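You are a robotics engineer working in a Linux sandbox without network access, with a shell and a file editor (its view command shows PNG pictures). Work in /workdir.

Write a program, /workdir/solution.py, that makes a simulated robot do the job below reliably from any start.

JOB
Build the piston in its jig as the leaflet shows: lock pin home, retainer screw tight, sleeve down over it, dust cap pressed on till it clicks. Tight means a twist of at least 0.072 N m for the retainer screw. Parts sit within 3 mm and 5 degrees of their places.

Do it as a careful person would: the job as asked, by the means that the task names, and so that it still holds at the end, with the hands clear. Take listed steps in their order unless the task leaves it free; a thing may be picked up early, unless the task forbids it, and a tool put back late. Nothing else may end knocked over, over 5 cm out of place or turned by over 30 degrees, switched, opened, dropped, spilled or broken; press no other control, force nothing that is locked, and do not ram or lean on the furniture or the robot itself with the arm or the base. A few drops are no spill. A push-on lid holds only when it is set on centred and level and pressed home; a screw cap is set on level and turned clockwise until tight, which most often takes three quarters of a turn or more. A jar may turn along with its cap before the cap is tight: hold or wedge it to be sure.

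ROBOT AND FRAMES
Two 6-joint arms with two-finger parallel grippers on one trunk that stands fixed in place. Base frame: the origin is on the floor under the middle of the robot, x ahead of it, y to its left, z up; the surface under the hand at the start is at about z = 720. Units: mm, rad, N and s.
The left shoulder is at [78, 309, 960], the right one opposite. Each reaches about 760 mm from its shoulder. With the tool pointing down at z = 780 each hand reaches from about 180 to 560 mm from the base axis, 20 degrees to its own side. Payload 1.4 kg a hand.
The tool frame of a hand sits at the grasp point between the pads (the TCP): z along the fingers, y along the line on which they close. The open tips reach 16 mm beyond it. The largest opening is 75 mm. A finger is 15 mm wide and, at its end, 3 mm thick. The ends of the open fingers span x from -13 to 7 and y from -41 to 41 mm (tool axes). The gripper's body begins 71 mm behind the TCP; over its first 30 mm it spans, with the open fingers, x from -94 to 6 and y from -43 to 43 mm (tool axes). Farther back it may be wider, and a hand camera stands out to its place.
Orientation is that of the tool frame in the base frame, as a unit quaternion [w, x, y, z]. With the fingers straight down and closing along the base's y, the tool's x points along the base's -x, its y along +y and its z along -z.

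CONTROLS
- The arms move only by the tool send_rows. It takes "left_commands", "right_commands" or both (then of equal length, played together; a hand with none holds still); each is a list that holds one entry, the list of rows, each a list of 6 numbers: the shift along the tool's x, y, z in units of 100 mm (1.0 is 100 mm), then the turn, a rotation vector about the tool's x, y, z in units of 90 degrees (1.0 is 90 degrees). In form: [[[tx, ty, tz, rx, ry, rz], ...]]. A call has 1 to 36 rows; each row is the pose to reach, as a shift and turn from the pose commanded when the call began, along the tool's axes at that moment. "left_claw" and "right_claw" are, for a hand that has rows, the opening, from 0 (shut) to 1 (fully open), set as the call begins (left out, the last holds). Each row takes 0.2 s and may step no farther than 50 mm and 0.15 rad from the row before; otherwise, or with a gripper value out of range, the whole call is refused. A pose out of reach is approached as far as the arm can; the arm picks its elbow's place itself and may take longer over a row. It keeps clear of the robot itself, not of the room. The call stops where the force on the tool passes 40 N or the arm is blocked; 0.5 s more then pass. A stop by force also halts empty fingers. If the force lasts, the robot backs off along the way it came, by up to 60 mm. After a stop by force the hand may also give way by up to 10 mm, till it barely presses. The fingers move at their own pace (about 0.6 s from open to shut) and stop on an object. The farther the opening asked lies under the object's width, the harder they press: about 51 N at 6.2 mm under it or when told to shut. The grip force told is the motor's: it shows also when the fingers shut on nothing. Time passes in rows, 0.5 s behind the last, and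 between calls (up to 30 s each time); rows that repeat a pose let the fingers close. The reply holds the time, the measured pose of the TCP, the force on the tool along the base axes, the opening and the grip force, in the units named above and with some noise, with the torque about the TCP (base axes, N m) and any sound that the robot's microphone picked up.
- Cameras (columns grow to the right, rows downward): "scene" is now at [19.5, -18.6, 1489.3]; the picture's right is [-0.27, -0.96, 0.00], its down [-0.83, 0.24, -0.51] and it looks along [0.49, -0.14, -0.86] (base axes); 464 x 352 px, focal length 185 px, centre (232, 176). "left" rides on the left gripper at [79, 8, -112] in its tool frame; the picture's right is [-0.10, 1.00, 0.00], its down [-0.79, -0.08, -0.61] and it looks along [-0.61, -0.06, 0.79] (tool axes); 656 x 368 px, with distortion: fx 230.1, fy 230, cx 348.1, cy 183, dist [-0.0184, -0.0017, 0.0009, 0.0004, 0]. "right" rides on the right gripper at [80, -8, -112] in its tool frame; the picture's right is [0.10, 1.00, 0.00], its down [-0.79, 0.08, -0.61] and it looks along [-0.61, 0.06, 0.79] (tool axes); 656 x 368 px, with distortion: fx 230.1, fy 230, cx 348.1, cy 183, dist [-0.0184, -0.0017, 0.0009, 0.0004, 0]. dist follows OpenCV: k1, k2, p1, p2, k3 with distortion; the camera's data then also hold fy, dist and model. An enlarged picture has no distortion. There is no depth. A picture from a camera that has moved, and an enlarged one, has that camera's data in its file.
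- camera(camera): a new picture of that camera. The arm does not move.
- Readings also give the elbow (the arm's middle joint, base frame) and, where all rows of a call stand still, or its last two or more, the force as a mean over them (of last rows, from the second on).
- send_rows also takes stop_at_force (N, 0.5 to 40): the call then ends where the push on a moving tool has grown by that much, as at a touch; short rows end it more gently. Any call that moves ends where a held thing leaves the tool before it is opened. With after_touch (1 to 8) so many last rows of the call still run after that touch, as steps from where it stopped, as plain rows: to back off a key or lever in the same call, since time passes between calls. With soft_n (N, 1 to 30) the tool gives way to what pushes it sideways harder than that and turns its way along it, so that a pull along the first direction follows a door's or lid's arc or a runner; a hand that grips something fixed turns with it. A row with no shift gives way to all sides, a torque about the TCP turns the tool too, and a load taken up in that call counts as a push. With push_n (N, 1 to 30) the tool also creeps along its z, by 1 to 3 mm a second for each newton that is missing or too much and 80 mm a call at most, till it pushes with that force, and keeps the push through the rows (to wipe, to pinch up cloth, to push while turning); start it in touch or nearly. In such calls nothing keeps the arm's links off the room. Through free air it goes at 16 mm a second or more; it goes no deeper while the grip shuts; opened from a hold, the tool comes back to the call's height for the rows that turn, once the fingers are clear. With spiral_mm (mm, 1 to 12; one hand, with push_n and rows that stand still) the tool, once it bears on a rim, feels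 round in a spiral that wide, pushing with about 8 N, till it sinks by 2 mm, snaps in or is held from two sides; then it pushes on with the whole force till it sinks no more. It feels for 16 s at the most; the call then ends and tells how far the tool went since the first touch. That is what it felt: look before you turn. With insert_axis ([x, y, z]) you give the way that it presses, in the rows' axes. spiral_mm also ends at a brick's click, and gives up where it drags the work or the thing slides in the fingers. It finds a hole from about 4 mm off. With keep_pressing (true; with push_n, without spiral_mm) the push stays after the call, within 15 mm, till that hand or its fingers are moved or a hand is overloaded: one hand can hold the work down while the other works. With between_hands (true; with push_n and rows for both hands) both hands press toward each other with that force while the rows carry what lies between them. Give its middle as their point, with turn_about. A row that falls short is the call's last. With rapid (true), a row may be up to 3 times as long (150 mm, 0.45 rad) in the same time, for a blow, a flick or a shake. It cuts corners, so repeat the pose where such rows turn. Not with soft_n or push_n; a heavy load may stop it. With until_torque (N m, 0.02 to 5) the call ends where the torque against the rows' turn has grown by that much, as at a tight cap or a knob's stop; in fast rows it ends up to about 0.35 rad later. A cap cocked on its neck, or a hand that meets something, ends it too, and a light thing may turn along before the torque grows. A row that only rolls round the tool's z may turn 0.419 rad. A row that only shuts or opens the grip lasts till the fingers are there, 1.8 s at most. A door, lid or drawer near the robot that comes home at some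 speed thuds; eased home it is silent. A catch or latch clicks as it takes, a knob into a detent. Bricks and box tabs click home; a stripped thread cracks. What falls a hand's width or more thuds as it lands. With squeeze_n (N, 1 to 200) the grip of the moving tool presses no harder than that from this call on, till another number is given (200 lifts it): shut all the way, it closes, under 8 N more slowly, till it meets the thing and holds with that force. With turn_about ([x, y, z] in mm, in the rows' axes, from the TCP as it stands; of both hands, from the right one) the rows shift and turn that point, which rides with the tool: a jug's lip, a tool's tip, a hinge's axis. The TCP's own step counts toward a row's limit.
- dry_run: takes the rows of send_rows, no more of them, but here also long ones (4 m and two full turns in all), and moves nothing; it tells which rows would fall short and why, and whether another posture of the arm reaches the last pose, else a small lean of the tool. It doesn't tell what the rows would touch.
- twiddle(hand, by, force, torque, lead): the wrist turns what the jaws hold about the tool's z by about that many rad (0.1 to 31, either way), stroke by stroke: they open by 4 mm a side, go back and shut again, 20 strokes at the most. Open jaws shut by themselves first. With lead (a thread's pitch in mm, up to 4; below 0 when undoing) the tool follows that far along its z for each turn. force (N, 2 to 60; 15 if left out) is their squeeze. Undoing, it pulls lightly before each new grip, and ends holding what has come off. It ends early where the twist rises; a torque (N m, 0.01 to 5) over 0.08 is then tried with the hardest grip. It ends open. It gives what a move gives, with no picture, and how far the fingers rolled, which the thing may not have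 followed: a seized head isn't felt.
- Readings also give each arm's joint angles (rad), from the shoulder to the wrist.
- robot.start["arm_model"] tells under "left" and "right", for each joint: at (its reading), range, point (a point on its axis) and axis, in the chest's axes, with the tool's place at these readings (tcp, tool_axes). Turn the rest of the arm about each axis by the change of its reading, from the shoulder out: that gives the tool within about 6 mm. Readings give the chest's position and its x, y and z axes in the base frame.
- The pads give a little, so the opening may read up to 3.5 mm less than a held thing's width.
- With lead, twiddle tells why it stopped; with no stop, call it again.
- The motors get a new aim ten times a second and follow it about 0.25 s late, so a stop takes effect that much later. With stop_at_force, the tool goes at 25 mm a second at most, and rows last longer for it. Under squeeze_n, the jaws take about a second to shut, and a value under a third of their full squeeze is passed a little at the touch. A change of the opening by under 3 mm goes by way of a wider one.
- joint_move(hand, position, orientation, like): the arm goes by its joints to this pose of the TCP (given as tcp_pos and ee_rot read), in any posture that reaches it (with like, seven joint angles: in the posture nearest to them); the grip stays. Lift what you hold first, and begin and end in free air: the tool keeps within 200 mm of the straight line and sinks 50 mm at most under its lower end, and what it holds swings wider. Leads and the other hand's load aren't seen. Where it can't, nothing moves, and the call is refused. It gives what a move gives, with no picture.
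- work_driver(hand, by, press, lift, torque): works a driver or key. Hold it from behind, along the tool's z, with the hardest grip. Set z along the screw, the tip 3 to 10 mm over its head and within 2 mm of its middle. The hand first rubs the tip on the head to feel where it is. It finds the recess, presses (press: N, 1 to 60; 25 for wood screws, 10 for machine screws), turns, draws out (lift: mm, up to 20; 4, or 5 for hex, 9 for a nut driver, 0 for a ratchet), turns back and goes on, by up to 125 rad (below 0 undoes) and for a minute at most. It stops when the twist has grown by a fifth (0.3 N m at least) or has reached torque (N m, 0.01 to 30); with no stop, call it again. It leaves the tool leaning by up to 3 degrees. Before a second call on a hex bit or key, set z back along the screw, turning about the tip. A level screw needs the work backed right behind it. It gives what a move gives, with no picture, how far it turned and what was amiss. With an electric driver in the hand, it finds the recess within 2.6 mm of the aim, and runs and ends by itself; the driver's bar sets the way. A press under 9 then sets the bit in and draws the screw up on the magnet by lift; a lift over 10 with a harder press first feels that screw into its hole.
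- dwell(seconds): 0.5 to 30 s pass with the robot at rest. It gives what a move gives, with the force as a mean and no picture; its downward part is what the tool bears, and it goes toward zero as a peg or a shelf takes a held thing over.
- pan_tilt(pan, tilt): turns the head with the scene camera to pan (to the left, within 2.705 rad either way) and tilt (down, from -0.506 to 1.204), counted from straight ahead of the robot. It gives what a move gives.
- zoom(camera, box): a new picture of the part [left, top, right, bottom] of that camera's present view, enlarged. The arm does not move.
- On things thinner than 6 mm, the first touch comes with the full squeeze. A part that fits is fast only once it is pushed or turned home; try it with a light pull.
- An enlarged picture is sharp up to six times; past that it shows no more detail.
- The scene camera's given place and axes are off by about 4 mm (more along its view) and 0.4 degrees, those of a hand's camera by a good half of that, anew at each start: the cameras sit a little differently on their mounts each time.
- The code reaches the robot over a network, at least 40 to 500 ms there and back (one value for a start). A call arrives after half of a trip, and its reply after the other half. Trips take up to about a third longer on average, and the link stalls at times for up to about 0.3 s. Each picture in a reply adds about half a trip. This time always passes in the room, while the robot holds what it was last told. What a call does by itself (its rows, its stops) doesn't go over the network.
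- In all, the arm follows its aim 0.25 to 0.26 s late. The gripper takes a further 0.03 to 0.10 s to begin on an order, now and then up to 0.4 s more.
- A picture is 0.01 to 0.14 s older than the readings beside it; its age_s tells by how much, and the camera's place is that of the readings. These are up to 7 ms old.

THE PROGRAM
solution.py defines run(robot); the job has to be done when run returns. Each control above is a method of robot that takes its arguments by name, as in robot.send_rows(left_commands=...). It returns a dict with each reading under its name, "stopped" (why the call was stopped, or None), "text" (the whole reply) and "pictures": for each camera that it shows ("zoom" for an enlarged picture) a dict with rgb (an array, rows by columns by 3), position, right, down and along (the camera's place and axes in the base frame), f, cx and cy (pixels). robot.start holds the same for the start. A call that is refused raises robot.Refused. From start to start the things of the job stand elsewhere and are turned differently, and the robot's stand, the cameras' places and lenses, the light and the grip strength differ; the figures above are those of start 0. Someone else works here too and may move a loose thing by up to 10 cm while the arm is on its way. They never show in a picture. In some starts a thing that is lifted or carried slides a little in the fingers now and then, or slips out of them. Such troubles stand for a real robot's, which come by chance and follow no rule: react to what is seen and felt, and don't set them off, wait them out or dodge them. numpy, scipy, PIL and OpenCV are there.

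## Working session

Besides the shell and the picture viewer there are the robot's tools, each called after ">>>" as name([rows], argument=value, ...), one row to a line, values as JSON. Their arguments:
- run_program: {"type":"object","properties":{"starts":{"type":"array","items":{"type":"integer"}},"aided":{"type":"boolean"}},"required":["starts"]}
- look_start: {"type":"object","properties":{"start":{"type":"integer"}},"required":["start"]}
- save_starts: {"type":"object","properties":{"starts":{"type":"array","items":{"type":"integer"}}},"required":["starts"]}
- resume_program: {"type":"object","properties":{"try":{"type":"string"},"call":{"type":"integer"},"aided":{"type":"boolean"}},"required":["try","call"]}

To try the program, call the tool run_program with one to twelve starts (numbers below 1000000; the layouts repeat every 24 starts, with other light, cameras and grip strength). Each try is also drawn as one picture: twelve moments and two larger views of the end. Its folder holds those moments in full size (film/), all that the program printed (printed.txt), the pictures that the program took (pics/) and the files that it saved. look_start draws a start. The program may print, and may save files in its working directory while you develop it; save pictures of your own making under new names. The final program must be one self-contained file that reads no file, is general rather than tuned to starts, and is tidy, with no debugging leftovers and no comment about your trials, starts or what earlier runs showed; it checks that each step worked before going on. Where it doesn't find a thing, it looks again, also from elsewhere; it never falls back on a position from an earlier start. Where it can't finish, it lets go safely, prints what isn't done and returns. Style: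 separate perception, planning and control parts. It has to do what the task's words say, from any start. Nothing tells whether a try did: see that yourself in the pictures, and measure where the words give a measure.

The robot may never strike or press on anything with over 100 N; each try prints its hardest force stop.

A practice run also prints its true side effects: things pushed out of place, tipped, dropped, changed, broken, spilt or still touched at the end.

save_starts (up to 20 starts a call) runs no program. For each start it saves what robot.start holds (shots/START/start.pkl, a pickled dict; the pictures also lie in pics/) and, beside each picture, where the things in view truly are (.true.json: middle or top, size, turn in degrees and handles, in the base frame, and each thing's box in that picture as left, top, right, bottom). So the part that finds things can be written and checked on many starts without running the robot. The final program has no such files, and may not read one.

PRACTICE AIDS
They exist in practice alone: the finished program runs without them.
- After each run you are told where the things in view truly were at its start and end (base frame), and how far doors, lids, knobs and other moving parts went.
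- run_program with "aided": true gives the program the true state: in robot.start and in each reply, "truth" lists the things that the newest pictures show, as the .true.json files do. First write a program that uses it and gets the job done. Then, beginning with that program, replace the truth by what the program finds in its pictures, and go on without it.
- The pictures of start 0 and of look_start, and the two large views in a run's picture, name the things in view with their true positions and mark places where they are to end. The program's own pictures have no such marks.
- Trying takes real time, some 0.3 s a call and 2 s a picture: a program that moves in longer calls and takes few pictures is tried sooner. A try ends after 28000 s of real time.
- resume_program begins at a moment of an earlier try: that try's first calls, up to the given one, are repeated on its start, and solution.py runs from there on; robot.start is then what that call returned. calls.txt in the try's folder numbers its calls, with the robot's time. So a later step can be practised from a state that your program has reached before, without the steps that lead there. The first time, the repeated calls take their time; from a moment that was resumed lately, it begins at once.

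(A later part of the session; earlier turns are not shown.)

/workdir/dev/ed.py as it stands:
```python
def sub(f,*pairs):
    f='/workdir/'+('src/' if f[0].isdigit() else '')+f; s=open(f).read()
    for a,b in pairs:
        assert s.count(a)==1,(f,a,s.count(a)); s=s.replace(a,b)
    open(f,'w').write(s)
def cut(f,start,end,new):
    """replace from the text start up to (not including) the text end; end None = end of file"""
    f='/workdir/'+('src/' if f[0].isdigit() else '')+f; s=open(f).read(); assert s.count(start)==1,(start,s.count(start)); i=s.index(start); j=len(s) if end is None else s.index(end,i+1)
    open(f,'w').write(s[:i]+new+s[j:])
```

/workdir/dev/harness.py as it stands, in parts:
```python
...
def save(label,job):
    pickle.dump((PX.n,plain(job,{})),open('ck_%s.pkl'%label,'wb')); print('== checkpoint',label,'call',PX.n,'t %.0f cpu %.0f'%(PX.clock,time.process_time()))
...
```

>>> run_program(starts=[4,9,1,10])

```text
start 4: the program ran to its end; ended at 1434 s after 619 calls; force stops 0; side effects: none; picture: runs/027_start4/film.png
truly, at the start (base frame, mm): piston rod middle [714.0, 178.0, 741.0], turned -143.0 degrees; lock pin middle [397.0, -10.0, 729.0], turned -172.0 degrees; cup seal middle [416.0, -287.0, 745.0], turned -97.0 degrees; cup retainer middle [407.0, -366.0, 745.0], turned -97.0 degrees; flanged sleeve middle [473.0, 316.0, 746.0], turned -46.0 degrees; retainer screw middle [522.0, -408.0, 728.0], turned 131.0 degrees; dust cap middle [468.0, 115.0, 730.0], turned 26.0 degrees; white seal board middle [413.0, -312.0, 733.0], turned -97.0 degrees; electric cross screwdriver middle [599.0, -350.0, 879.0], turned -90.0 degrees; way bar (green end pushed in: it drives in; red: o middle [594.0, -350.0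, 828.0], slid to 5.0 (shut -5.0, open 5.0); electric cross screwdriver shaft middle [600.0, -350.0, 775.0], turned to -0.0 degrees (shut 0.0, open 360.0)
truly, at the end (base frame, mm): lock pin middle [505.0, -100.0, 753.0], turned -91.0 degrees; cup seal middle [519.0, -100.0, 810.0], turned -80.0 degrees; flanged sleeve middle [520.0, -100.0, 804.0], turned -83.0 degrees; retainer screw middle [520.0, -100.0, 813.0], turned 98.0 degrees; dust cap middle [520.0, -100.0, 835.0], turned 2.0 degrees; white seal board middle [413.0, -312.0, 733.0], turned -97.0 degrees; electric cross screwdriver middle [603.0, -351.0, 879.0], turned -53.0 degrees; way bar (green end pushed in: it drives in; red: o middle [597.0, -353.0, 829.0], slid to 5.0 (shut -5.0, open 5.0); electric cross screwdriver shaft middle [600.0, -350.0, 775.0], turned to -25.6 degrees (shut 0.0, open 360.0)
truly, parts that move: way bar (green end pushed in: it drives in; red: o slides from -5 (shut) to 5 (open) mm: 5 at the start, 5 to 5 on the way, 5 at the end; electric cross screwdriver shaft turns from 0 (shut) to 360 (open) degrees: -0 at the start, -25.6 to -0 on the way, -25.6 at the end
84 1342s]   reg left 0.74 [ 0.26  0.25 -0.04  0.02 -0.03  0.03]
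[585 1342s]   seated sleeve edges [0.45 0.63] at [-0.12 -0.12 57.99] axis [ 0.1  -0.03 57.3 ]
[585 1342s]   load cap 2 edges [0.43 0.56] change [-1.79 -0.71  0.04] [ 0.38 -0.3  -0.59] w 20.4
[585 1342s] measure cap tip [ 0.12 -0.21  1.34] axis [-0.83  1.25] spin 10.1
[587 1349s] jaws r 31.8 -> 31.2
[588 1352s] line r off [-1.78 -0.11 -2.78] rot [-0.06  0.13  0.09]
[589 1352s]   reg right 0.69 [-0.07  0.17 -0.43  0.04  0.04 -0.04]
[591 1352s]   reg left 0.75 [ 0.01  0.14 -0.01 -0.03  0.04  0.05]
[592 1352s] inspect cap score 0.39 edges 0.49 worst 0.48 col 0.69 [-0.13 -0.19  1.12 -0.41 -1.54 10.09] misfit [1.12 0.23 1.59]
[592 1352s] push right cost 1.7 z [ 0.31  0.15 -0.94] y [-0.5   0.86 -0.03] lever [0.34]
[594 1363s] jaws r 0 -> 0.0
[596 1366s]   reg right 0.68 [-0.45  0.72 -1.08  0.04  0.08  0.06]
[598 1372s] line_up True lead 1 miss [-0.62 -0.48 -0.22 -0.17 -0.26  0.07]
[599 1374s]   lean F 0.0 off [1.37 0.6  2.23] rot [ 0.08 -0.35 -0.1 ] read [1.  1.  0.9]
[600 1376s]   lean F 0.0 off [ 2.18 -0.6   2.45] rot [ 0.22 -0.39 -0.32] read [-0.1 -0.7  2.6]
[601 1378s]   lean F 0.0 off [1.99 0.31 5.47] rot [ 0.22 -0.43 -0.18] read [-0.2 -0.5  4.3]
[602 1379s]   lean F 1.2 off [ 1.98 -0.47  3.28] rot [ 0.11 -0.41 -0.24] read [0.8 0.6 6.2]
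[603 1383s]   lean F 2.1 off [0.41 1.9  3.02] rot [ 0.3  -0.18 -0.67] read [0.1 0.5 6.9]
[604 1387s]   lean F 2.2 off [ 0.1  -0.39  2.81] rot [-0.31 -0.15  0.16] read [0.5 2.  8. ]
[605 1390s]   lean F 3.1 off [-0.58  0.61  2.76] rot [ 0.25  0.13 -1.2 ] read [2.1 0.3 7.2]
[606 1394s]   lean F 4.5 off [-0.54 -1.28  2.14] rot [-0.4   0.05  0.11] read [2.3 2.  8.7]
[607 1397s]   lean F 4.5 off [ 0.08 -0.34  4.37] rot [-0.13 -0.09 -0.94] read [1.6 0.2 8.5]
[608 1401s]   lean F 6.7 off [-0.78 -0.21  3.16] rot [-0.15  0.15  0.41] read [-0.9 -0.6  9.9]
   [reply 609] None heard snap False
[609 1404s]   lean F 9.9 off [-1.33 -1.23  1.52] rot [-0.26  0.37 -1.4 ] read [-0.2  1.  13. ]
[609 1404s] feed None left 6.3
[611 1408s] line r off [-0.65  0.53 -2.09] rot [-0.02  0.08 -0.18]
[614 1419s]   reg right 0.70 [-1.19  2.3   0.66  0.15  0.06  0.27]
[616 1419s]   reg left 0.72 [-0.43 -0.79 -0.86 -0.14  0.18 -0.  ]
[617 1419s] inspect cap score 0.39 edges 0.46 worst 0.44 col 0.78 [-0.44 -0.29  0.38 -0.68  0.09 10.1 ] misfit [0.38 0.53 0.68]
== checkpoint cap call 617 t 1419 cpu 163
== real 1718
MOUNTED ['jig', 'rod', 'pin', 'seal', 'retainer', 'screw', 'sleeve', 'cap'] t 1434

start 9: the program ran to its end; ended at 1792 s after 859 calls; force stops 0; side effects: none; picture: runs/027_start9/film.png
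truly, at the start (base frame, mm): piston rod middle [288.0, -153.0, 741.0], turned -171.0 degrees; lock pin middle [618.0, -252.0, 729.0], turned 0.0 degrees; cup seal middle [397.0, -331.0, 745.0], turned -123.0 degrees; cup retainer middle [353.0, -398.0, 745.0], turned -123.0 degrees; flanged sleeve middle [476.0, 73.0, 746.0], turned -77.0 degrees; retainer screw middle [406.0, -43.0, 728.0], turned 14.0 degrees; dust cap middle [622.0, 143.0, 730.0], turned 71.0 degrees; white seal board middle [383.0, -352.0, 733.0], turned -123.0 degrees; electric cross screwdriver middle [599.0, -400.0, 879.0], turned -90.0 degrees; way bar (green end pushed in: it drives in; red: o middle [594.0, -400.0, 828.0], slid to 5.0 (shut -5.0, open 5.0); electric cross screwdriver shaft middle [600.0, -400.0, 775.0], turned to -0.0 degrees (shut 0.0, open 360.0); piston fork middle [580.0, 50.0, 758.0], turned -90.0 degrees
truly, at the end (base frame, mm): piston rod middle [520.0, -150.0, 773.0], turned -92.0 degrees; lock pin middle [505.0, -149.0, 753.0], turned -90.0 degrees; cup seal middle [520.0, -150.0, 810.0], turned -98.0 degrees; flanged sleeve middle [519.0, -150.0, 804.0], turned -126.0 degrees; retainer screw middle [520.0, -150.0, 813.0], turned -112.0 degrees; dust cap middle [519.0, -150.0, 835.0], turned 56.0 degrees; white seal board middle [383.0, -352.0, 733.0], turned -123.0 degrees; electric cross screwdriver middle [599.0, -400.0, 879.0], turned -90.0 degrees; way bar (green end pushed in: it drives in; red: o middle [594.0, -400.0, 828.0], slid to 5.0 (shut -5.0, open 5.0); electric cross screwdriver shaft middle [600.0, -400.0, 775.0], turned to -0.0 degrees (shut 0.0, open 360.0)
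truly, parts that move: way bar (green end pushed in: it drives in; red: o slides from -5 (shut) to 5 (open) mm: 5 at the start, 5 to 5 on the way, 5 at the end; electric cross screwdriver shaft turns from 0 (shut) to 360 (open) degrees: -0 at the start, -0 to -0 on the way, -0 at the end
eeve edges [0.55 0.45] at [ 0.05  0.48 57.99] axis [-0.04 -0.06 57.3 ]
[823 1697s]   load cap 2 edges [0.59 0.44] change [-0.02 -0.06  0.01] [-0.11  0.02  0.07] w 20.4
[823 1697s] measure cap tip [0.86 0.49 2.4 ] axis [-0.4   0.22] spin 30.2
[825 1702s] jaws l 31.8 -> 31.0
[826 1705s] line l off [ -0.72   1.22 -12.31] rot [0.8  0.75 0.07]
[827 1705s]   reg left 0.61 [ 1.17  0.97 -0.16  0.04 -0.06  0.13]
[829 1705s]   reg right 0.73 [ 0.04  0.08  0.12  0.04 -0.02  0.03]
[830 1705s] inspect cap score 0.47 edges 0.52 worst 0.44 col 0.88 [ 0.82  0.41  1.13 -0.37  0.77 30.19] misfit [1.13 0.92 0.84]
[830 1705s] push right cost 1.8 z [ 0.31 -0.11 -0.94] y [ 0.34  0.94 -0.  ] lever [0.34]
[832 1717s] jaws r 0 -> 24.7
[834 1724s]   reg right 0.78 [-1.48  0.01 -0.2  -0.14  0.17  0.04]
[837 1732s] line_up True lead 1 miss [ 0.07  0.44 -0.11 -0.03 -0.36  0.13]
[838 1733s]   lean F 0.0 off [6.06 1.24 2.84] rot [ 0.32 -1.25 -0.24] read [1.2 0.8 1.3]
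[839 1735s]   lean F 0.0 off [4.1  1.09 3.85] rot [ 0.41 -0.81 -0.22] read [ 0.2 -0.5  1. ]
[840 1737s]   lean F 0.0 off [5.07 0.89 4.84] rot [ 0.42 -0.96 -0.24] read [-0.8 -0.9  0.2]
[841 1739s]   lean F 1.2 off [4.55 1.71 1.64] rot [ 0.55 -0.94 -0.18] read [ 1.3 -0.1  4.4]
[842 1741s]   lean F 1.2 off [4.65 1.29 3.73] rot [ 0.5  -0.9  -0.21] read [ 0.3 -0.8  4.8]
[843 1744s]   lean F 2.2 off [1.82 1.53 3.54] rot [ 0.52 -0.23  0.5 ] read [ 0.5 -1.4  5. ]
[844 1747s]   lean F 2.6 off [ 0.2  -2.79  3.26] rot [-0.29  0.08 -0.51] read [2.5 0.8 4.8]
[845 1751s]   lean F 3.3 off [-1.02  1.12  3.2 ] rot [0.28 0.34 0.56] read [ 4.  -0.4  7.2]
[846 1754s]   lean F 4.6 off [-0.63  0.66  2.88] rot [ 0.56  0.31 -1.02] read [ 1.  -0.5  8.1]
[847 1758s]   lean F 6.7 off [-0.71  0.34  2.47] rot [0.37 0.41 0.57] read [ 1.8  0.6 10.9]
[848 1761s]   lean F 6.7 off [0.72 1.28 3.84] rot [ 0.69  0.04 -1.19] read [-0.2 -1.3  9.8]
   [reply 849] None heard snap False
[849 1764s]   lean F 9.9 off [-0.24 -0.35  2.77] rot [0.26 0.39 0.28] read [-1.2 -0.1 13.7]
[849 1764s] feed None left 7.4
[851 1768s] line r off [ 1.08  0.13 -4.98] rot [ 0.1   0.09 -0.28]
[854 1778s]   reg right 0.77 [-0.4   0.01  0.18 -0.05  0.02  0.02]
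[856 1778s]   reg left 0.58 [-3.37 -1.73 -1.44  0.04  0.27 -0.36]
[857 1778s] inspect cap score 0.43 edges 0.51 worst 0.50 col 0.75 [ 0.13 -1.05  0.04  0.29  0.67 30.17] misfit [0.04 1.05 0.73]
== checkpoint cap call 857 t 1778 cpu 174
== real 2010
MOUNTED ['jig', 'rod', 'pin', 'seal', 'retainer', 'screw', 'sleeve', 'cap'] t 1792

start 1: the program ran to its end; ended at 751 s after 314 calls; force stops 0; side effects: none; picture: runs/027_start1/film.png
truly, at the start (base frame, mm): piston rod middle [452.0, -198.0, 736.0], turned 14.0 degrees; lock pin middle [430.0, -258.0, 729.0], turned 67.0 degrees; cup seal middle [465.0, -397.0, 745.0], turned -69.0 degrees; cup retainer middle [493.0, -472.0, 745.0], turned -69.0 degrees; flanged sleeve middle [462.0, 113.0, 746.0], turned -157.0 degrees; dust cap middle [430.0, -25.0, 730.0], turned 72.0 degrees; white seal board middle [474.0, -420.0, 733.0], turned -69.0 degrees; electric cross screwdriver middle [649.0, -450.0, 879.0], turned -90.0 degrees
truly, at the end (base frame, mm): piston rod middle [570.0, -200.0, 773.0], turned 90.0 degrees; lock pin middle [555.0, -200.0, 753.0], turned -90.0 degrees; cup retainer middle [570.0, -200.0, 813.0], turned -8.0 degrees; flanged sleeve middle [462.0, 113.0, 746.0], turned -157.0 degrees; retainer screw middle [718.0, -300.0, 723.0], turned -117.0 degrees; dust cap middle [430.0, -25.0, 730.0], turned 72.0 degrees; white seal board middle [474.0, -420.0, 733.0], turned -69.0 degrees; electric cross screwdriver middle [649.0, -450.0, 879.0], turned -90.0 degrees
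truly, parts that move: electric cross screwdriver shaft turns from 0 (shut) to 360 (open) degrees: -0 at the start, -0 to -0 on the way, -0 at the end; way bar (green end pushed in: it drives in; red: o slides from -5 (shut) to 5 (open) mm: 5 at the start, 5 to 5 on the way, 5 at the end
7] axis [0.75 0.06] spin 30.7
[282 686s] line_up False lead 1 miss [ 0.29 -0.54  0.25  0.39 -0.87 -0.53]
[283 691s] advance (1.0,) off [-0.83  0.77 -0.18] rot [-0.52  1.23  0.76]
[283 691s] feed None left -0.2
[285 692s]   reg right 0.75 [-0.32  0.18 -0.05  0.03  0.04 -0.02]
[287 692s]   reg left 0.71 [ 0.03 -0.13  0.15 -0.02 -0.02 -0.02]
[288 692s]   seated seal edges [0.52 0.51] at [-0.22 -0.54 87.15] axis [ 0.03  0.02 57.3 ]
[288 692s]   load retainer 2 edges [0.82 0.62] change [ 0.17  0.06 -0.  ] [-0.02  0.02  0.02] w 43.0
[288 692s] measure retainer tip [0.14 0.17 3.59] axis [ 1.18 -0.23] spin 30.8
[290 699s] jaws r 54.2 -> 54.0
[291 702s] line r off [ 0.52 -0.34 -1.82] rot [-0.07  0.1  -0.09]
[292 702s]   reg right 0.68 [-0.25 -0.57  0.19 -0.02  0.03 -0.07]
[294 702s]   reg left 0.72 [ 0.05  0.11  0.01 -0.01  0.01  0.  ]
[295 702s] inspect retainer score 0.60 edges 0.69 worst 0.56 col 0.80 [ 0.64 -0.15  0.24 -0.29  0.2  30.78] misfit [0.24 0.66 0.35]
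== checkpoint retainer call 295 t 702 cpu 87
== real 706
[295 702s] choose screw right hold 0 seat cost 3.9 spare 18 skew 0 tilt 45 slope 0 | tilt 44 slope 0
[297 714s] jaws r 75.0 -> 75.0
[299 718s] examine screw right True moved [-1.68  3.58  0.  ] turn [-0.11 -0.04 -0.17] dz 1.2 scores [0.71]
[300 720s] line r off [ 0.94 -1.22  1.7 ] rot [-0.   -0.42  0.13]
[301 722s] line r off [ 0.   -1.24  0.66] rot [ 0.03 -0.12 -0.04]
[302 722s] refine screw score 0.64 seen 1.00 moved [-2.27  0.    0.  ] turn [-0.16 -0.02 -0.  ] dz 0.3
[303 725s] line r off [ 0.58 -1.01  1.39] rot [0.16 0.03 0.02]
[304 727s] advance (-0.3,) off [-0.83 -2.88 -0.89] rot [ 0.15  0.29 -0.14]
[305 729s] line r off [ 0.04 -1.84 -4.4 ] rot [-0.14  0.02 -0.09]
[306 731s] line r off [-1.04 -0.95 -0.69] rot [ 0.04  0.17 -0.04]
[307 733s] jaws r 0 -> 0.0
[309 737s] jaws r 26.8 -> 27.0
[310 740s] line r off [-1.12 -0.72 -2.59] rot [-0.02  0.44 -0.1 ]
screw: the fingers did not shut on the screw as they should
[310 740s] choose screw right hold 0 seat cost 4.4 spare 18 skew 0 tilt 40 slope 0 | tilt 39 slope 0
[311 742s] jaws r 75.0 -> 75.1
[313 744s] examine screw right True moved [12.72 -5.95  0.  ] turn [ 14.37  77.64 -16.14] dz 3.4 scores [0.32 0.34 0.53 0.34]
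screw: no hand can get at the screw
screw: no hand can get at the screw
screw: no hand can get at the screw
screw: no hand can get at the screw
screw: no hand can get at the screw
FAILED screw the screw is not home after 6 tries
MOUNTED ['jig', 'rod', 'pin', 'seal', 'retainer'] t 751

start 10: the program ran to its end; ended at 781 s after 402 calls; force stops 0; side effects: none; picture: runs/027_start10/film.png
truly, at the start (base frame, mm): piston rod middle [246.0, 124.0, 741.0], turned -7.0 degrees; lock pin middle [568.0, -62.0, 729.0], turned -8.0 degrees; cup seal middle [399.0, -215.0, 745.0], turned -108.0 degrees; cup retainer middle [373.0, -291.0, 745.0], turned -108.0 degrees; flanged sleeve middle [363.0, 294.0, 746.0], turned -127.0 degrees; dust cap middle [646.0, 360.0, 730.0], turned 134.0 degrees; piston fork middle [530.0, 200.0, 758.0], turned -90.0 degrees; electric cross screwdriver middle [549.0, -250.0, 879.0], turned -90.0 degrees; white seal board middle [391.0, -239.0, 733.0], turned -108.0 degrees; way bar (green end pushed in: it drives in; red: o middle [544.0, -250.0, 828.0], slid to 5.0 (shut -5.0, open 5.0); electric cross screwdriver shaft middle [550.0, -250.0, 775.0], turned to -0.0 degrees (shut 0.0, open 360.0)
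truly, at the end (base frame, mm): piston rod middle [471.0, -1.0, 773.0], turned -90.0 degrees; lock pin middle [455.0, -1.0, 753.0], turned -90.0 degrees; cup seal middle [470.0, -1.0, 810.0], turned -88.0 degrees; cup retainer middle [449.0, -166.0, 736.0], turned -11.0 degrees; flanged sleeve middle [363.0, 294.0, 746.0], turned -127.0 degrees; dust cap middle [646.0, 360.0, 730.0], turned 134.0 degrees; white seal board middle [391.0, -239.0, 733.0], turned -108.0 degrees; electric cross screwdriver middle [549.0, -250.0, 879.0], turned -90.0 degrees; way bar (green end pushed in: it drives in; red: o middle [544.0, -250.0, 828.0], slid to 5.0 (shut -5.0, open 5.0); electric cross screwdriver shaft middle [550.0, -250.0, 775.0], turned to -0.0 degrees (shut 0.0, open 360.0); piston fork middle [530.0, 200.0, 758.0], turned -90.0 degrees
truly, parts that move: way bar (green end pushed in: it drives in; red: o slides from -5 (shut) to 5 (open) mm: 5 at the start, 5 to 5 on the way, 5 at the end; electric cross screwdriver shaft turns from 0 (shut) to 360 (open) degrees: -0 at the start, -0 to -0 on the way, -0 at the end
.46  0.  ] turn [-0.3   0.07  0.  ] dz 0.1
[355 678s] line r off [-0.58 -1.36 -0.37] rot [-0.07  0.   -0.24]
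[356 680s] line r off [ 3.85 -0.51  2.36] rot [ 0.06 -0.77 -0.12]
[357 682s] line r off [-0.67  0.   -0.86] rot [ 0.07 -0.14 -0.01]
[358 684s] jaws r 0 -> 42.9
[359 687s] line r off [ 1.48 -0.1   0.57] rot [-0.02 -0.11 -0.04]
[360 687s]   load retainer 1 edges [0.79] change [-0.07 -0.63  0.01] [1.12 0.26 1.08] w 42.9
   [reply 361] stopped in row 20 (right hand): the held thing left the tool; the commanded pose is now the measured one heard thud False
retainer: the retainer slipped out of the fingers
[370 698s] pick_out {'retainer': [453.0, -164.0, 745.0]}
[370 698s] choose retainer right hold 0 seat cost 3.1 spare 18 skew 0 tilt 14 slope 0 | tilt 15 slope 0
[371 701s] jaws r 75.0 -> 75.0
[373 707s] examine retainer right False moved [0. 0. 0.] turn [0. 0. 0.] dz -0.1 scores [0.2  0.21 0.21 0.21]
[380 713s] pick_out {'retainer': [465.0, -169.0, 724.0]}
[380 713s] choose retainer right hold 0 seat cost 8.7 spare 18 skew 0 tilt 20 slope 0 | tilt 19 slope 0
[382 722s] examine retainer right True moved [-9.6  -0.57  0.  ] turn [0.03 0.1  2.89] dz -15.8 scores [0.14 0.28 0.13 0.15]
[383 724s] line r off [-0.64 -0.54 -3.28] rot [0.07 0.45 0.19]
[384 726s] line r off [ 0.97 -0.47  0.28] rot [-0.14 -0.05  0.08]
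[385 726s] refine retainer score 0.39 seen 0.18 moved [0. 0. 0.] turn [0. 0. 0.] dz -0.3
[386 728s] line r off [ 0.31 -0.49 -0.05] rot [-0.01 -0.05  0.04]
[387 730s] jaws r 0 -> 42.2
[388 732s] line r off [-1.15 -0.89 -4.16] rot [-0.12  0.38 -0.04]
[389 732s]   load retainer 1 edges [0.59] change [-0.76 -0.21 -0.04] [ 2.49  1.12 -1.82] w 42.2
[393 749s]   reg left 0.74 [-1.64 -1.01 -0.86 -0.08  0.23 -0.14]
[394 749s]   seated seal edges [0.42] at [ 0.1  -1.11 87.12] axis [-0.01 -0.   57.3 ]
[394 749s]   load retainer 1 edges [0.26] change [-0.26  0.41  0.02] [-1.1  -0.33 -0.13] w 42.2
retainer: the retainer is not to be seen in the hand
[396 756s]   load retainer 1 edges [0.58] change [ 0.02 -0.    0.01] [ 0.18  0.11 -0.2 ] w 42.2
[397 760s] line r off [0.84 1.2  1.89] rot [-0.06 -0.27  0.11]
[399 763s] jaws r 54.2 -> 54.4
[400 766s] line r off [ 0.36 -0.22 -2.63] rot [-0.04  0.11 -0.07]
retainer: no hand can get at the retainer
retainer: no hand can get at the retainer
retainer: no hand can get at the retainer
retainer: no hand can get at the retainer
FAILED retainer the retainer is not home after 6 tries
MOUNTED ['jig', 'rod', 'pin', 'seal'] t 781
```

```bash
cd /workdir; grep -E "checkpoint|^[a-z]+: |reply" runs/027_start4/printed.txt | cut -c1-150; grep -E "\] (stroke|choose)" runs/027_start4/printed.txt | cut -c1-150; grep -E "\] stroke" runs/027_start9/printed.txt | cut -c1-150
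```

```text
== checkpoint woken call 46 t 140 cpu 27
   [reply 72] stopped in row 11 (right hand): the held thing left the tool; the commanded pose is now the measured one heard None False
rod: the rod slipped out of the fingers
== checkpoint rod call 137 t 331 cpu 55
== checkpoint pin call 207 t 491 cpu 78
== checkpoint seal call 246 t 563 cpu 89
== checkpoint retainer call 287 t 645 cpu 102
== checkpoint screw call 497 t 1159 cpu 126
== checkpoint sleeve call 549 t 1265 cpu 142
   [reply 609] None heard snap False
== checkpoint cap call 617 t 1419 cpu 163
[46 140s] choose rod left hold 1 LAY cost 16.2 spare 34 skew -38 tilt 45 slope 0 | tilt 44 slope 0
[63 190s] choose rod right hold 0 seat cost 4.3 spare 17 skew 0 tilt -37 slope 0 | tilt 48 slope 0
[81 224s] choose rod right hold 0 seat cost 5.4 spare 17 skew 0 tilt -38 slope 10 | tilt 48 slope 0
[137 331s] choose pin left hold 0 seat cost 3.9 spare 18 skew 0 tilt 27 slope 0 | tilt 36 slope 0
[207 491s] choose seal right hold 0 seat cost 2.0 spare 17 skew 0 tilt 19 slope 0 | tilt 19 slope 0
[246 563s] choose retainer right hold 0 seat cost 2.8 spare 18 skew 0 tilt 14 slope 0 | tilt 15 slope 0
[287 645s] choose screw right hold 0 seat cost 2.2 spare 18 skew 0 tilt 30 slope 0 | tilt 30 slope 0
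[330 725s] choose_stroke right 15 tilt 10
[330 725s] choose_stroke right 7 tilt 15
[341 759s] stroke 15 met 0.082 Mz 0.089 tw 0.074 w 7.6 end [-0.27 -1.29  0.72] seat [-1.31  0.07]
[349 781s] stroke 15 met 0.033 Mz 0.039 tw 0.027 w 7.9 end [-0.31 -1.18  0.31] seat [-0.72  0.12]
[358 804s] stroke 15 met 0.085 Mz 0.099 tw 0.072 w 7.8 end [-0.31 -1.25 -0.05] seat [-0.74  0.39]
[367 828s] stroke 15 met 0.029 Mz 0.049 tw 0.010 w 7.5 end [ 0.06 -1.69  0.27] seat [-0.71  0.37]
[375 850s] stroke 15 met 0.077 Mz 0.070 tw 0.085 w 7.9 end [-0.83 -1.41 -0.1 ] seat [-0.08  0.26]
[382 868s] stroke 15 met 0.074 Mz 0.059 tw 0.089 w 7.6 end [-0.65 -0.74  0.22] seat [-0.55  0.38]
[389 888s] stroke 15 met 0.065 Mz 0.069 tw 0.060 w 7.7 end [-1.14 -0.07  0.31] seat [-1.    0.62]
[397 909s] stroke 15 met 0.064 Mz 0.070 tw 0.058 w 8.1 end [ 0.08 -0.56  0.85] seat [-0.34  0.92]
[408 938s] stroke 15 met 0.073 Mz 0.079 tw 0.067 w 7.8 end [ 0.31 -1.33  0.8 ] seat [-0.19  1.04]
[419 966s] stroke 15 met 0.07 Mz 0.070 tw 0.070 w 7.7 end [-0.84 -0.2   0.53] seat [0.26 0.98]
[428 991s] stroke 15 met 0.042 Mz 0.050 tw 0.033 w 7.7 end [-0.06 -1.12  0.41] seat [0.22 1.34]
[436 1012s] stroke 15 met 0.093 Mz 0.088 tw 0.098 w 7.7 end [ 0.5  -0.53  0.61] seat [0.06 1.59]
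[446 1039s] stroke 15 met 0.051 Mz 0.038 tw 0.064 w 7.6 end [ 0.71 -1.02  1.08] seat [-0.07  1.36]
[455 1063s] stroke 15 met 0.073 Mz 0.078 tw 0.068 w 7.6 end [ 0.32 -0.49  1.62] seat [-0.1   1.17]
[466 1091s] stroke 15 met 0.052 Mz 0.038 tw 0.066 w 7.5 end [ 0.54 -0.42  1.65] seat [-0.17  1.35]
[476 1117s] stroke 15 met 0.147 Mz 0.181 tw 0.113 w 7.6 end [ 0.27 -1.93  0.95] seat [-0.27  1.2 ]
[483 1132s] stroke 7 met 0.149 Mz 0.163 tw 0.134 w 7.2 end [-2.14  2.07  0.86] seat [-0.31  0.95]
[491 1148s] stroke 7 met 0.217 Mz 0.273 tw 0.160 w 7.4 end [-1.58  0.66  0.37] seat [-0.41  0.96]
[497 1159s] choose sleeve left hold 0 seat cost 3.5 spare 15 skew 0 tilt 40 slope 0 | tilt 39 slope 0
[549 1265s] choose cap right hold 0 seat cost 2.7 spare 17 skew 0 tilt 30 slope 0 | tilt 29 slope 0
[468 950s] stroke 15 met 0.078 Mz 0.069 tw 0.087 w 7.9 end [ 0.63 -0.78  0.02] seat [-0.16  0.5 ]
[478 975s] stroke 15 met 0.102 Mz 0.078 tw 0.126 w 7.7 end [ 0.53 -2.26  0.34] seat [1.02 0.51]
[489 1002s] stroke 15 met 0.091 Mz 0.080 tw 0.101 w 8.0 end [ 1.94 -2.84 -0.05] seat [-0.55  2.08]
[498 1024s] stroke 15 met 0.095 Mz 0.078 tw 0.112 w 7.8 end [ 0.25 -2.05 -0.03] seat [-0.44  1.74]
[506 1044s] stroke 15 met 0.08 Mz 0.038 tw 0.123 w 7.9 end [-0.05 -1.87 -0.14] seat [-0.4   1.33]
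[514 1064s] stroke 15 met 0.064 Mz 0.030 tw 0.097 w 7.8 end [ 0.37 -1.15  0.18] seat [-0.45  1.37]
[523 1087s] stroke 15 met 0.065 Mz 0.039 tw 0.090 w 8.1 end [ 0.14 -0.84  0.01] seat [-0.4   1.47]
[534 1114s] stroke 15 met 0.065 Mz 0.039 tw 0.092 w 7.7 end [ 0.3  -1.27  1.05] seat [0.01 1.08]
[543 1136s] stroke 15 met 0.039 Mz 0.040 tw 0.038 w 7.9 end [ 0.08 -0.61  0.85] seat [-0.05  1.22]
[554 1163s] stroke 15 met 0.058 Mz 0.019 tw 0.096 w 7.7 end [ 0.01  0.1  -0.11] seat [-0.07  1.32]
[563 1185s] stroke 15 met 0.056 Mz 0.008 tw 0.105 w 7.6 end [ 1.22 -1.76  1.67] seat [0.11 1.41]
[571 1205s] stroke 15 met 0.071 Mz 0.079 tw 0.062 w 7.9 end [-1.23  0.38 -0.01] seat [0.18 1.27]
[580 1228s] stroke 15 met 0.077 Mz 0.061 tw 0.092 w 7.9 end [0.29 0.65 0.9 ] seat [-0.19  0.74]
[589 1250s] stroke 15 met 0.106 Mz 0.089 tw 0.122 w 7.6 end [-0.34  0.21 -0.03] seat [0.08 0.71]
[598 1273s] stroke 15 met 0.074 Mz 0.050 tw 0.098 w 7.6 end [ 0.38 -0.09  0.86] seat [-0.25  0.14]
[605 1291s] stroke 15 met 0.18 Mz 0.169 tw 0.191 w 7.8 end [-0.47  0.27  0.8 ] seat [-0.26  0.18]
[615 1312s] stroke 7 met 0.058 Mz 0.029 tw 0.087 w 7.3 end [ 3.78 -0.93  3.08] seat [0.14 0.52]
[624 1330s] stroke 7 met 0.19 Mz 0.210 tw 0.171 w 7.6 end [-0.47  0.27  0.28] seat [-0.23  0.59]
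[631 1342s] stroke 7 met 0.126 Mz 0.139 tw 0.112 w 7.5 end [ 0.51 -0.07  1.5 ] seat [0.14 0.41]
[639 1357s] stroke 7 met 0.168 Mz 0.190 tw 0.145 w 7.6 end [-0.21 -0.29  1.11] seat [0.18 0.51]
[649 1376s] stroke 7 met 0.151 Mz 0.149 tw 0.153 w 7.3 end [-0.6  -0.34  0.6 ] seat [0.22 0.56]
[657 1391s] stroke 7 met 0.149 Mz 0.159 tw 0.140 w 7.5 end [-2.12  0.11  0.6 ] seat [0.09 0.35]
[666 1413s] stroke 15 met 0.118 Mz 0.098 tw 0.138 w 7.6 end [-1.36  1.08  0.55] seat [0.25 0.56]
[675 1436s] stroke 15 met 0.229 Mz 0.261 tw 0.197 w 7.3 end [-1.96  1.78  1.07] seat [0.09 0.55]
[685 1457s] stroke 7 met 0.157 Mz 0.140 tw 0.173 w 7.5 end [-1.01 -0.24  0.7 ] seat [0.25 0.43]
[693 1472s] stroke 7 met 0.198 Mz 0.241 tw 0.155 w 7.9 end [-1.51  0.65  1.06] seat [-0.08  0.32]
```

View /workdir/runs/027_start4/film.png

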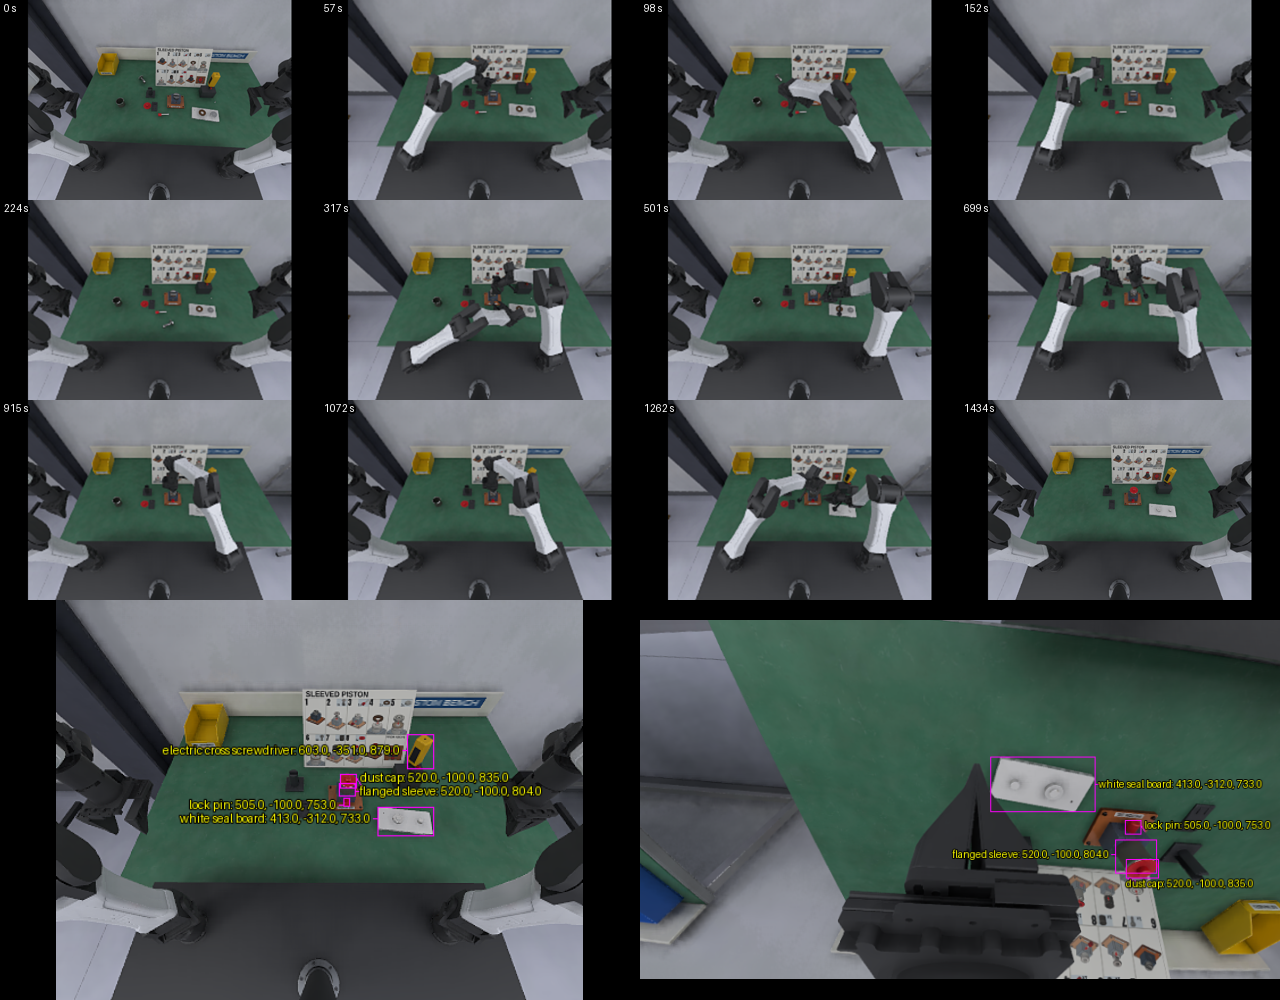

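```bash
cd /workdir/runs/027_start4; ls film pics | head -50; python3 - <<'EOF'
from PIL import Image
import glob
fs=sorted(glob.glob('film/*scene*')) or sorted(glob.glob('film/*'))
im=Image.new('RGB',(1300,700))
for i,f in enumerate(fs[:12]):
    a=Image.open(f); w,h=a.size
    c=a.crop((int(w*.55),int(h*.25),int(w*.95),int(h*.65))).resize((325,233),Image.LANCZOS); im.paste(c,(325*(i%4),233*(i//4)))
im.save('/tmp/a.png')
EOF
```

```text
film:
00_0s.png
01_57s.png
02_98s.png
03_152s.png
04_224s.png
05_317s.png
06_501s.png
07_699s.png
08_915s.png
09_1072s.png
10_1262s.png
11_1434s.png

pics:
000_left.json
000_left.png
000_right.json
000_right.png
000_scene.json
000_scene.png
002_zoom.json
002_zoom.png
004_zoom.json
004_zoom.png
006_scene.json
006_scene.png
007_zoom.json
007_zoom.png
008_zoom.json
008_zoom.png
009_zoom.json
009_zoom.png
010_zoom.json
010_zoom.png
011_zoom.json
011_zoom.png
012_zoom.json
012_zoom.png
015_zoom.json
015_zoom.png
018_zoom.json
018_zoom.png
021_zoom.json
021_zoom.png
024_zoom.json
024_zoom.png
026_zoom.json
026_zoom.png
029_zoom.json
```

View /tmp/a.png

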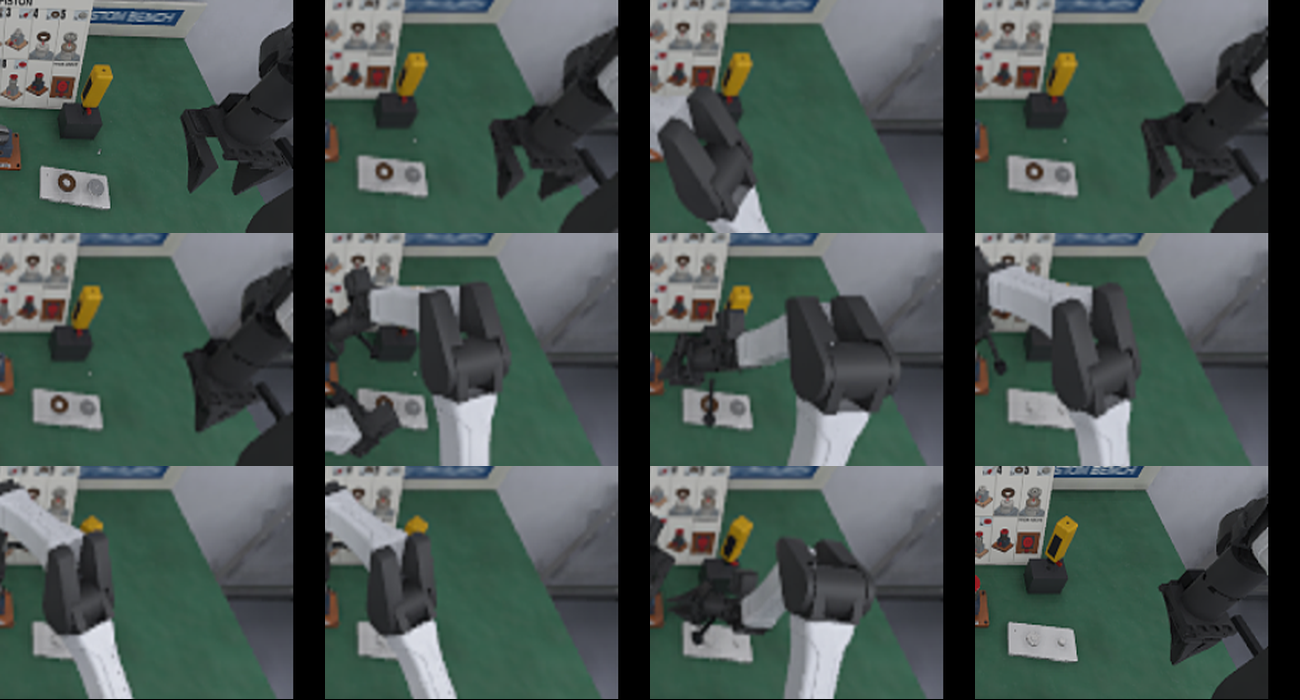

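```bash
cd /workdir; wc -l src/*.py; ls runs | tail -20; cat dev/e3.py
```

```text
    22 src/00_head.py
   109 src/10_geometry.py
   119 src/20_shapes.py
   178 src/21_things.py
    77 src/22_kinematics.py
   199 src/23_parts.py
   101 src/24_arm_model.py
   242 src/30_vision.py
    98 src/31_find.py
   241 src/32_eyes.py
   146 src/40_planner.py
   214 src/41_grasps.py
   271 src/50_arm.py
    99 src/60_cell.py
    99 src/61_handling.py
   176 src/62_fitting.py
    95 src/70_job.py
  2486 total
015_start8
015_start9
016_start4
017_start0
018_start0
019_start4
020_start0
021_start0
022_start0
023_start0
024_start0
025_start0
026_start0
026_start3
026_start6
026_start9
027_start1
027_start10
027_start4
027_start9
START=int(os.getcwd().split('start')[-1]) if 'start' in os.getcwd() else -1
def dev_run(robot,ck=None,only=None):
    px=proxy(robot); job=Job(px)
    if ck:
        c=restore(ck); job.cell=c; job.bench=c.bench; job.eyes=c.eyes; job.handling=Handling(c)
    instrument(); t0=time.time()
    try:
        if not ck: job.cell.wake(); save('woken',job.cell)
        for part in PARTS.values():
            if part.name in job.bench.mounted or only and part.name not in only: continue
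            try: job.mount(part)
            except job.troubles as t:
                print('FAILED',part.name,t); break
            save(part.name,job.cell); print('== real %.0f'%(time.time()-t0))
        job.withdraw()
    except TimeUp: print('TIME UP')
    except Exception: traceback.print_exc(file=__import__('sys').stdout)
    print('MOUNTED',job.bench.mounted,'t %.0f'%PX.clock)
def run(robot):
    if START in (4,1): Tightening.SQUEEZE=200
    dev_run(robot)
```

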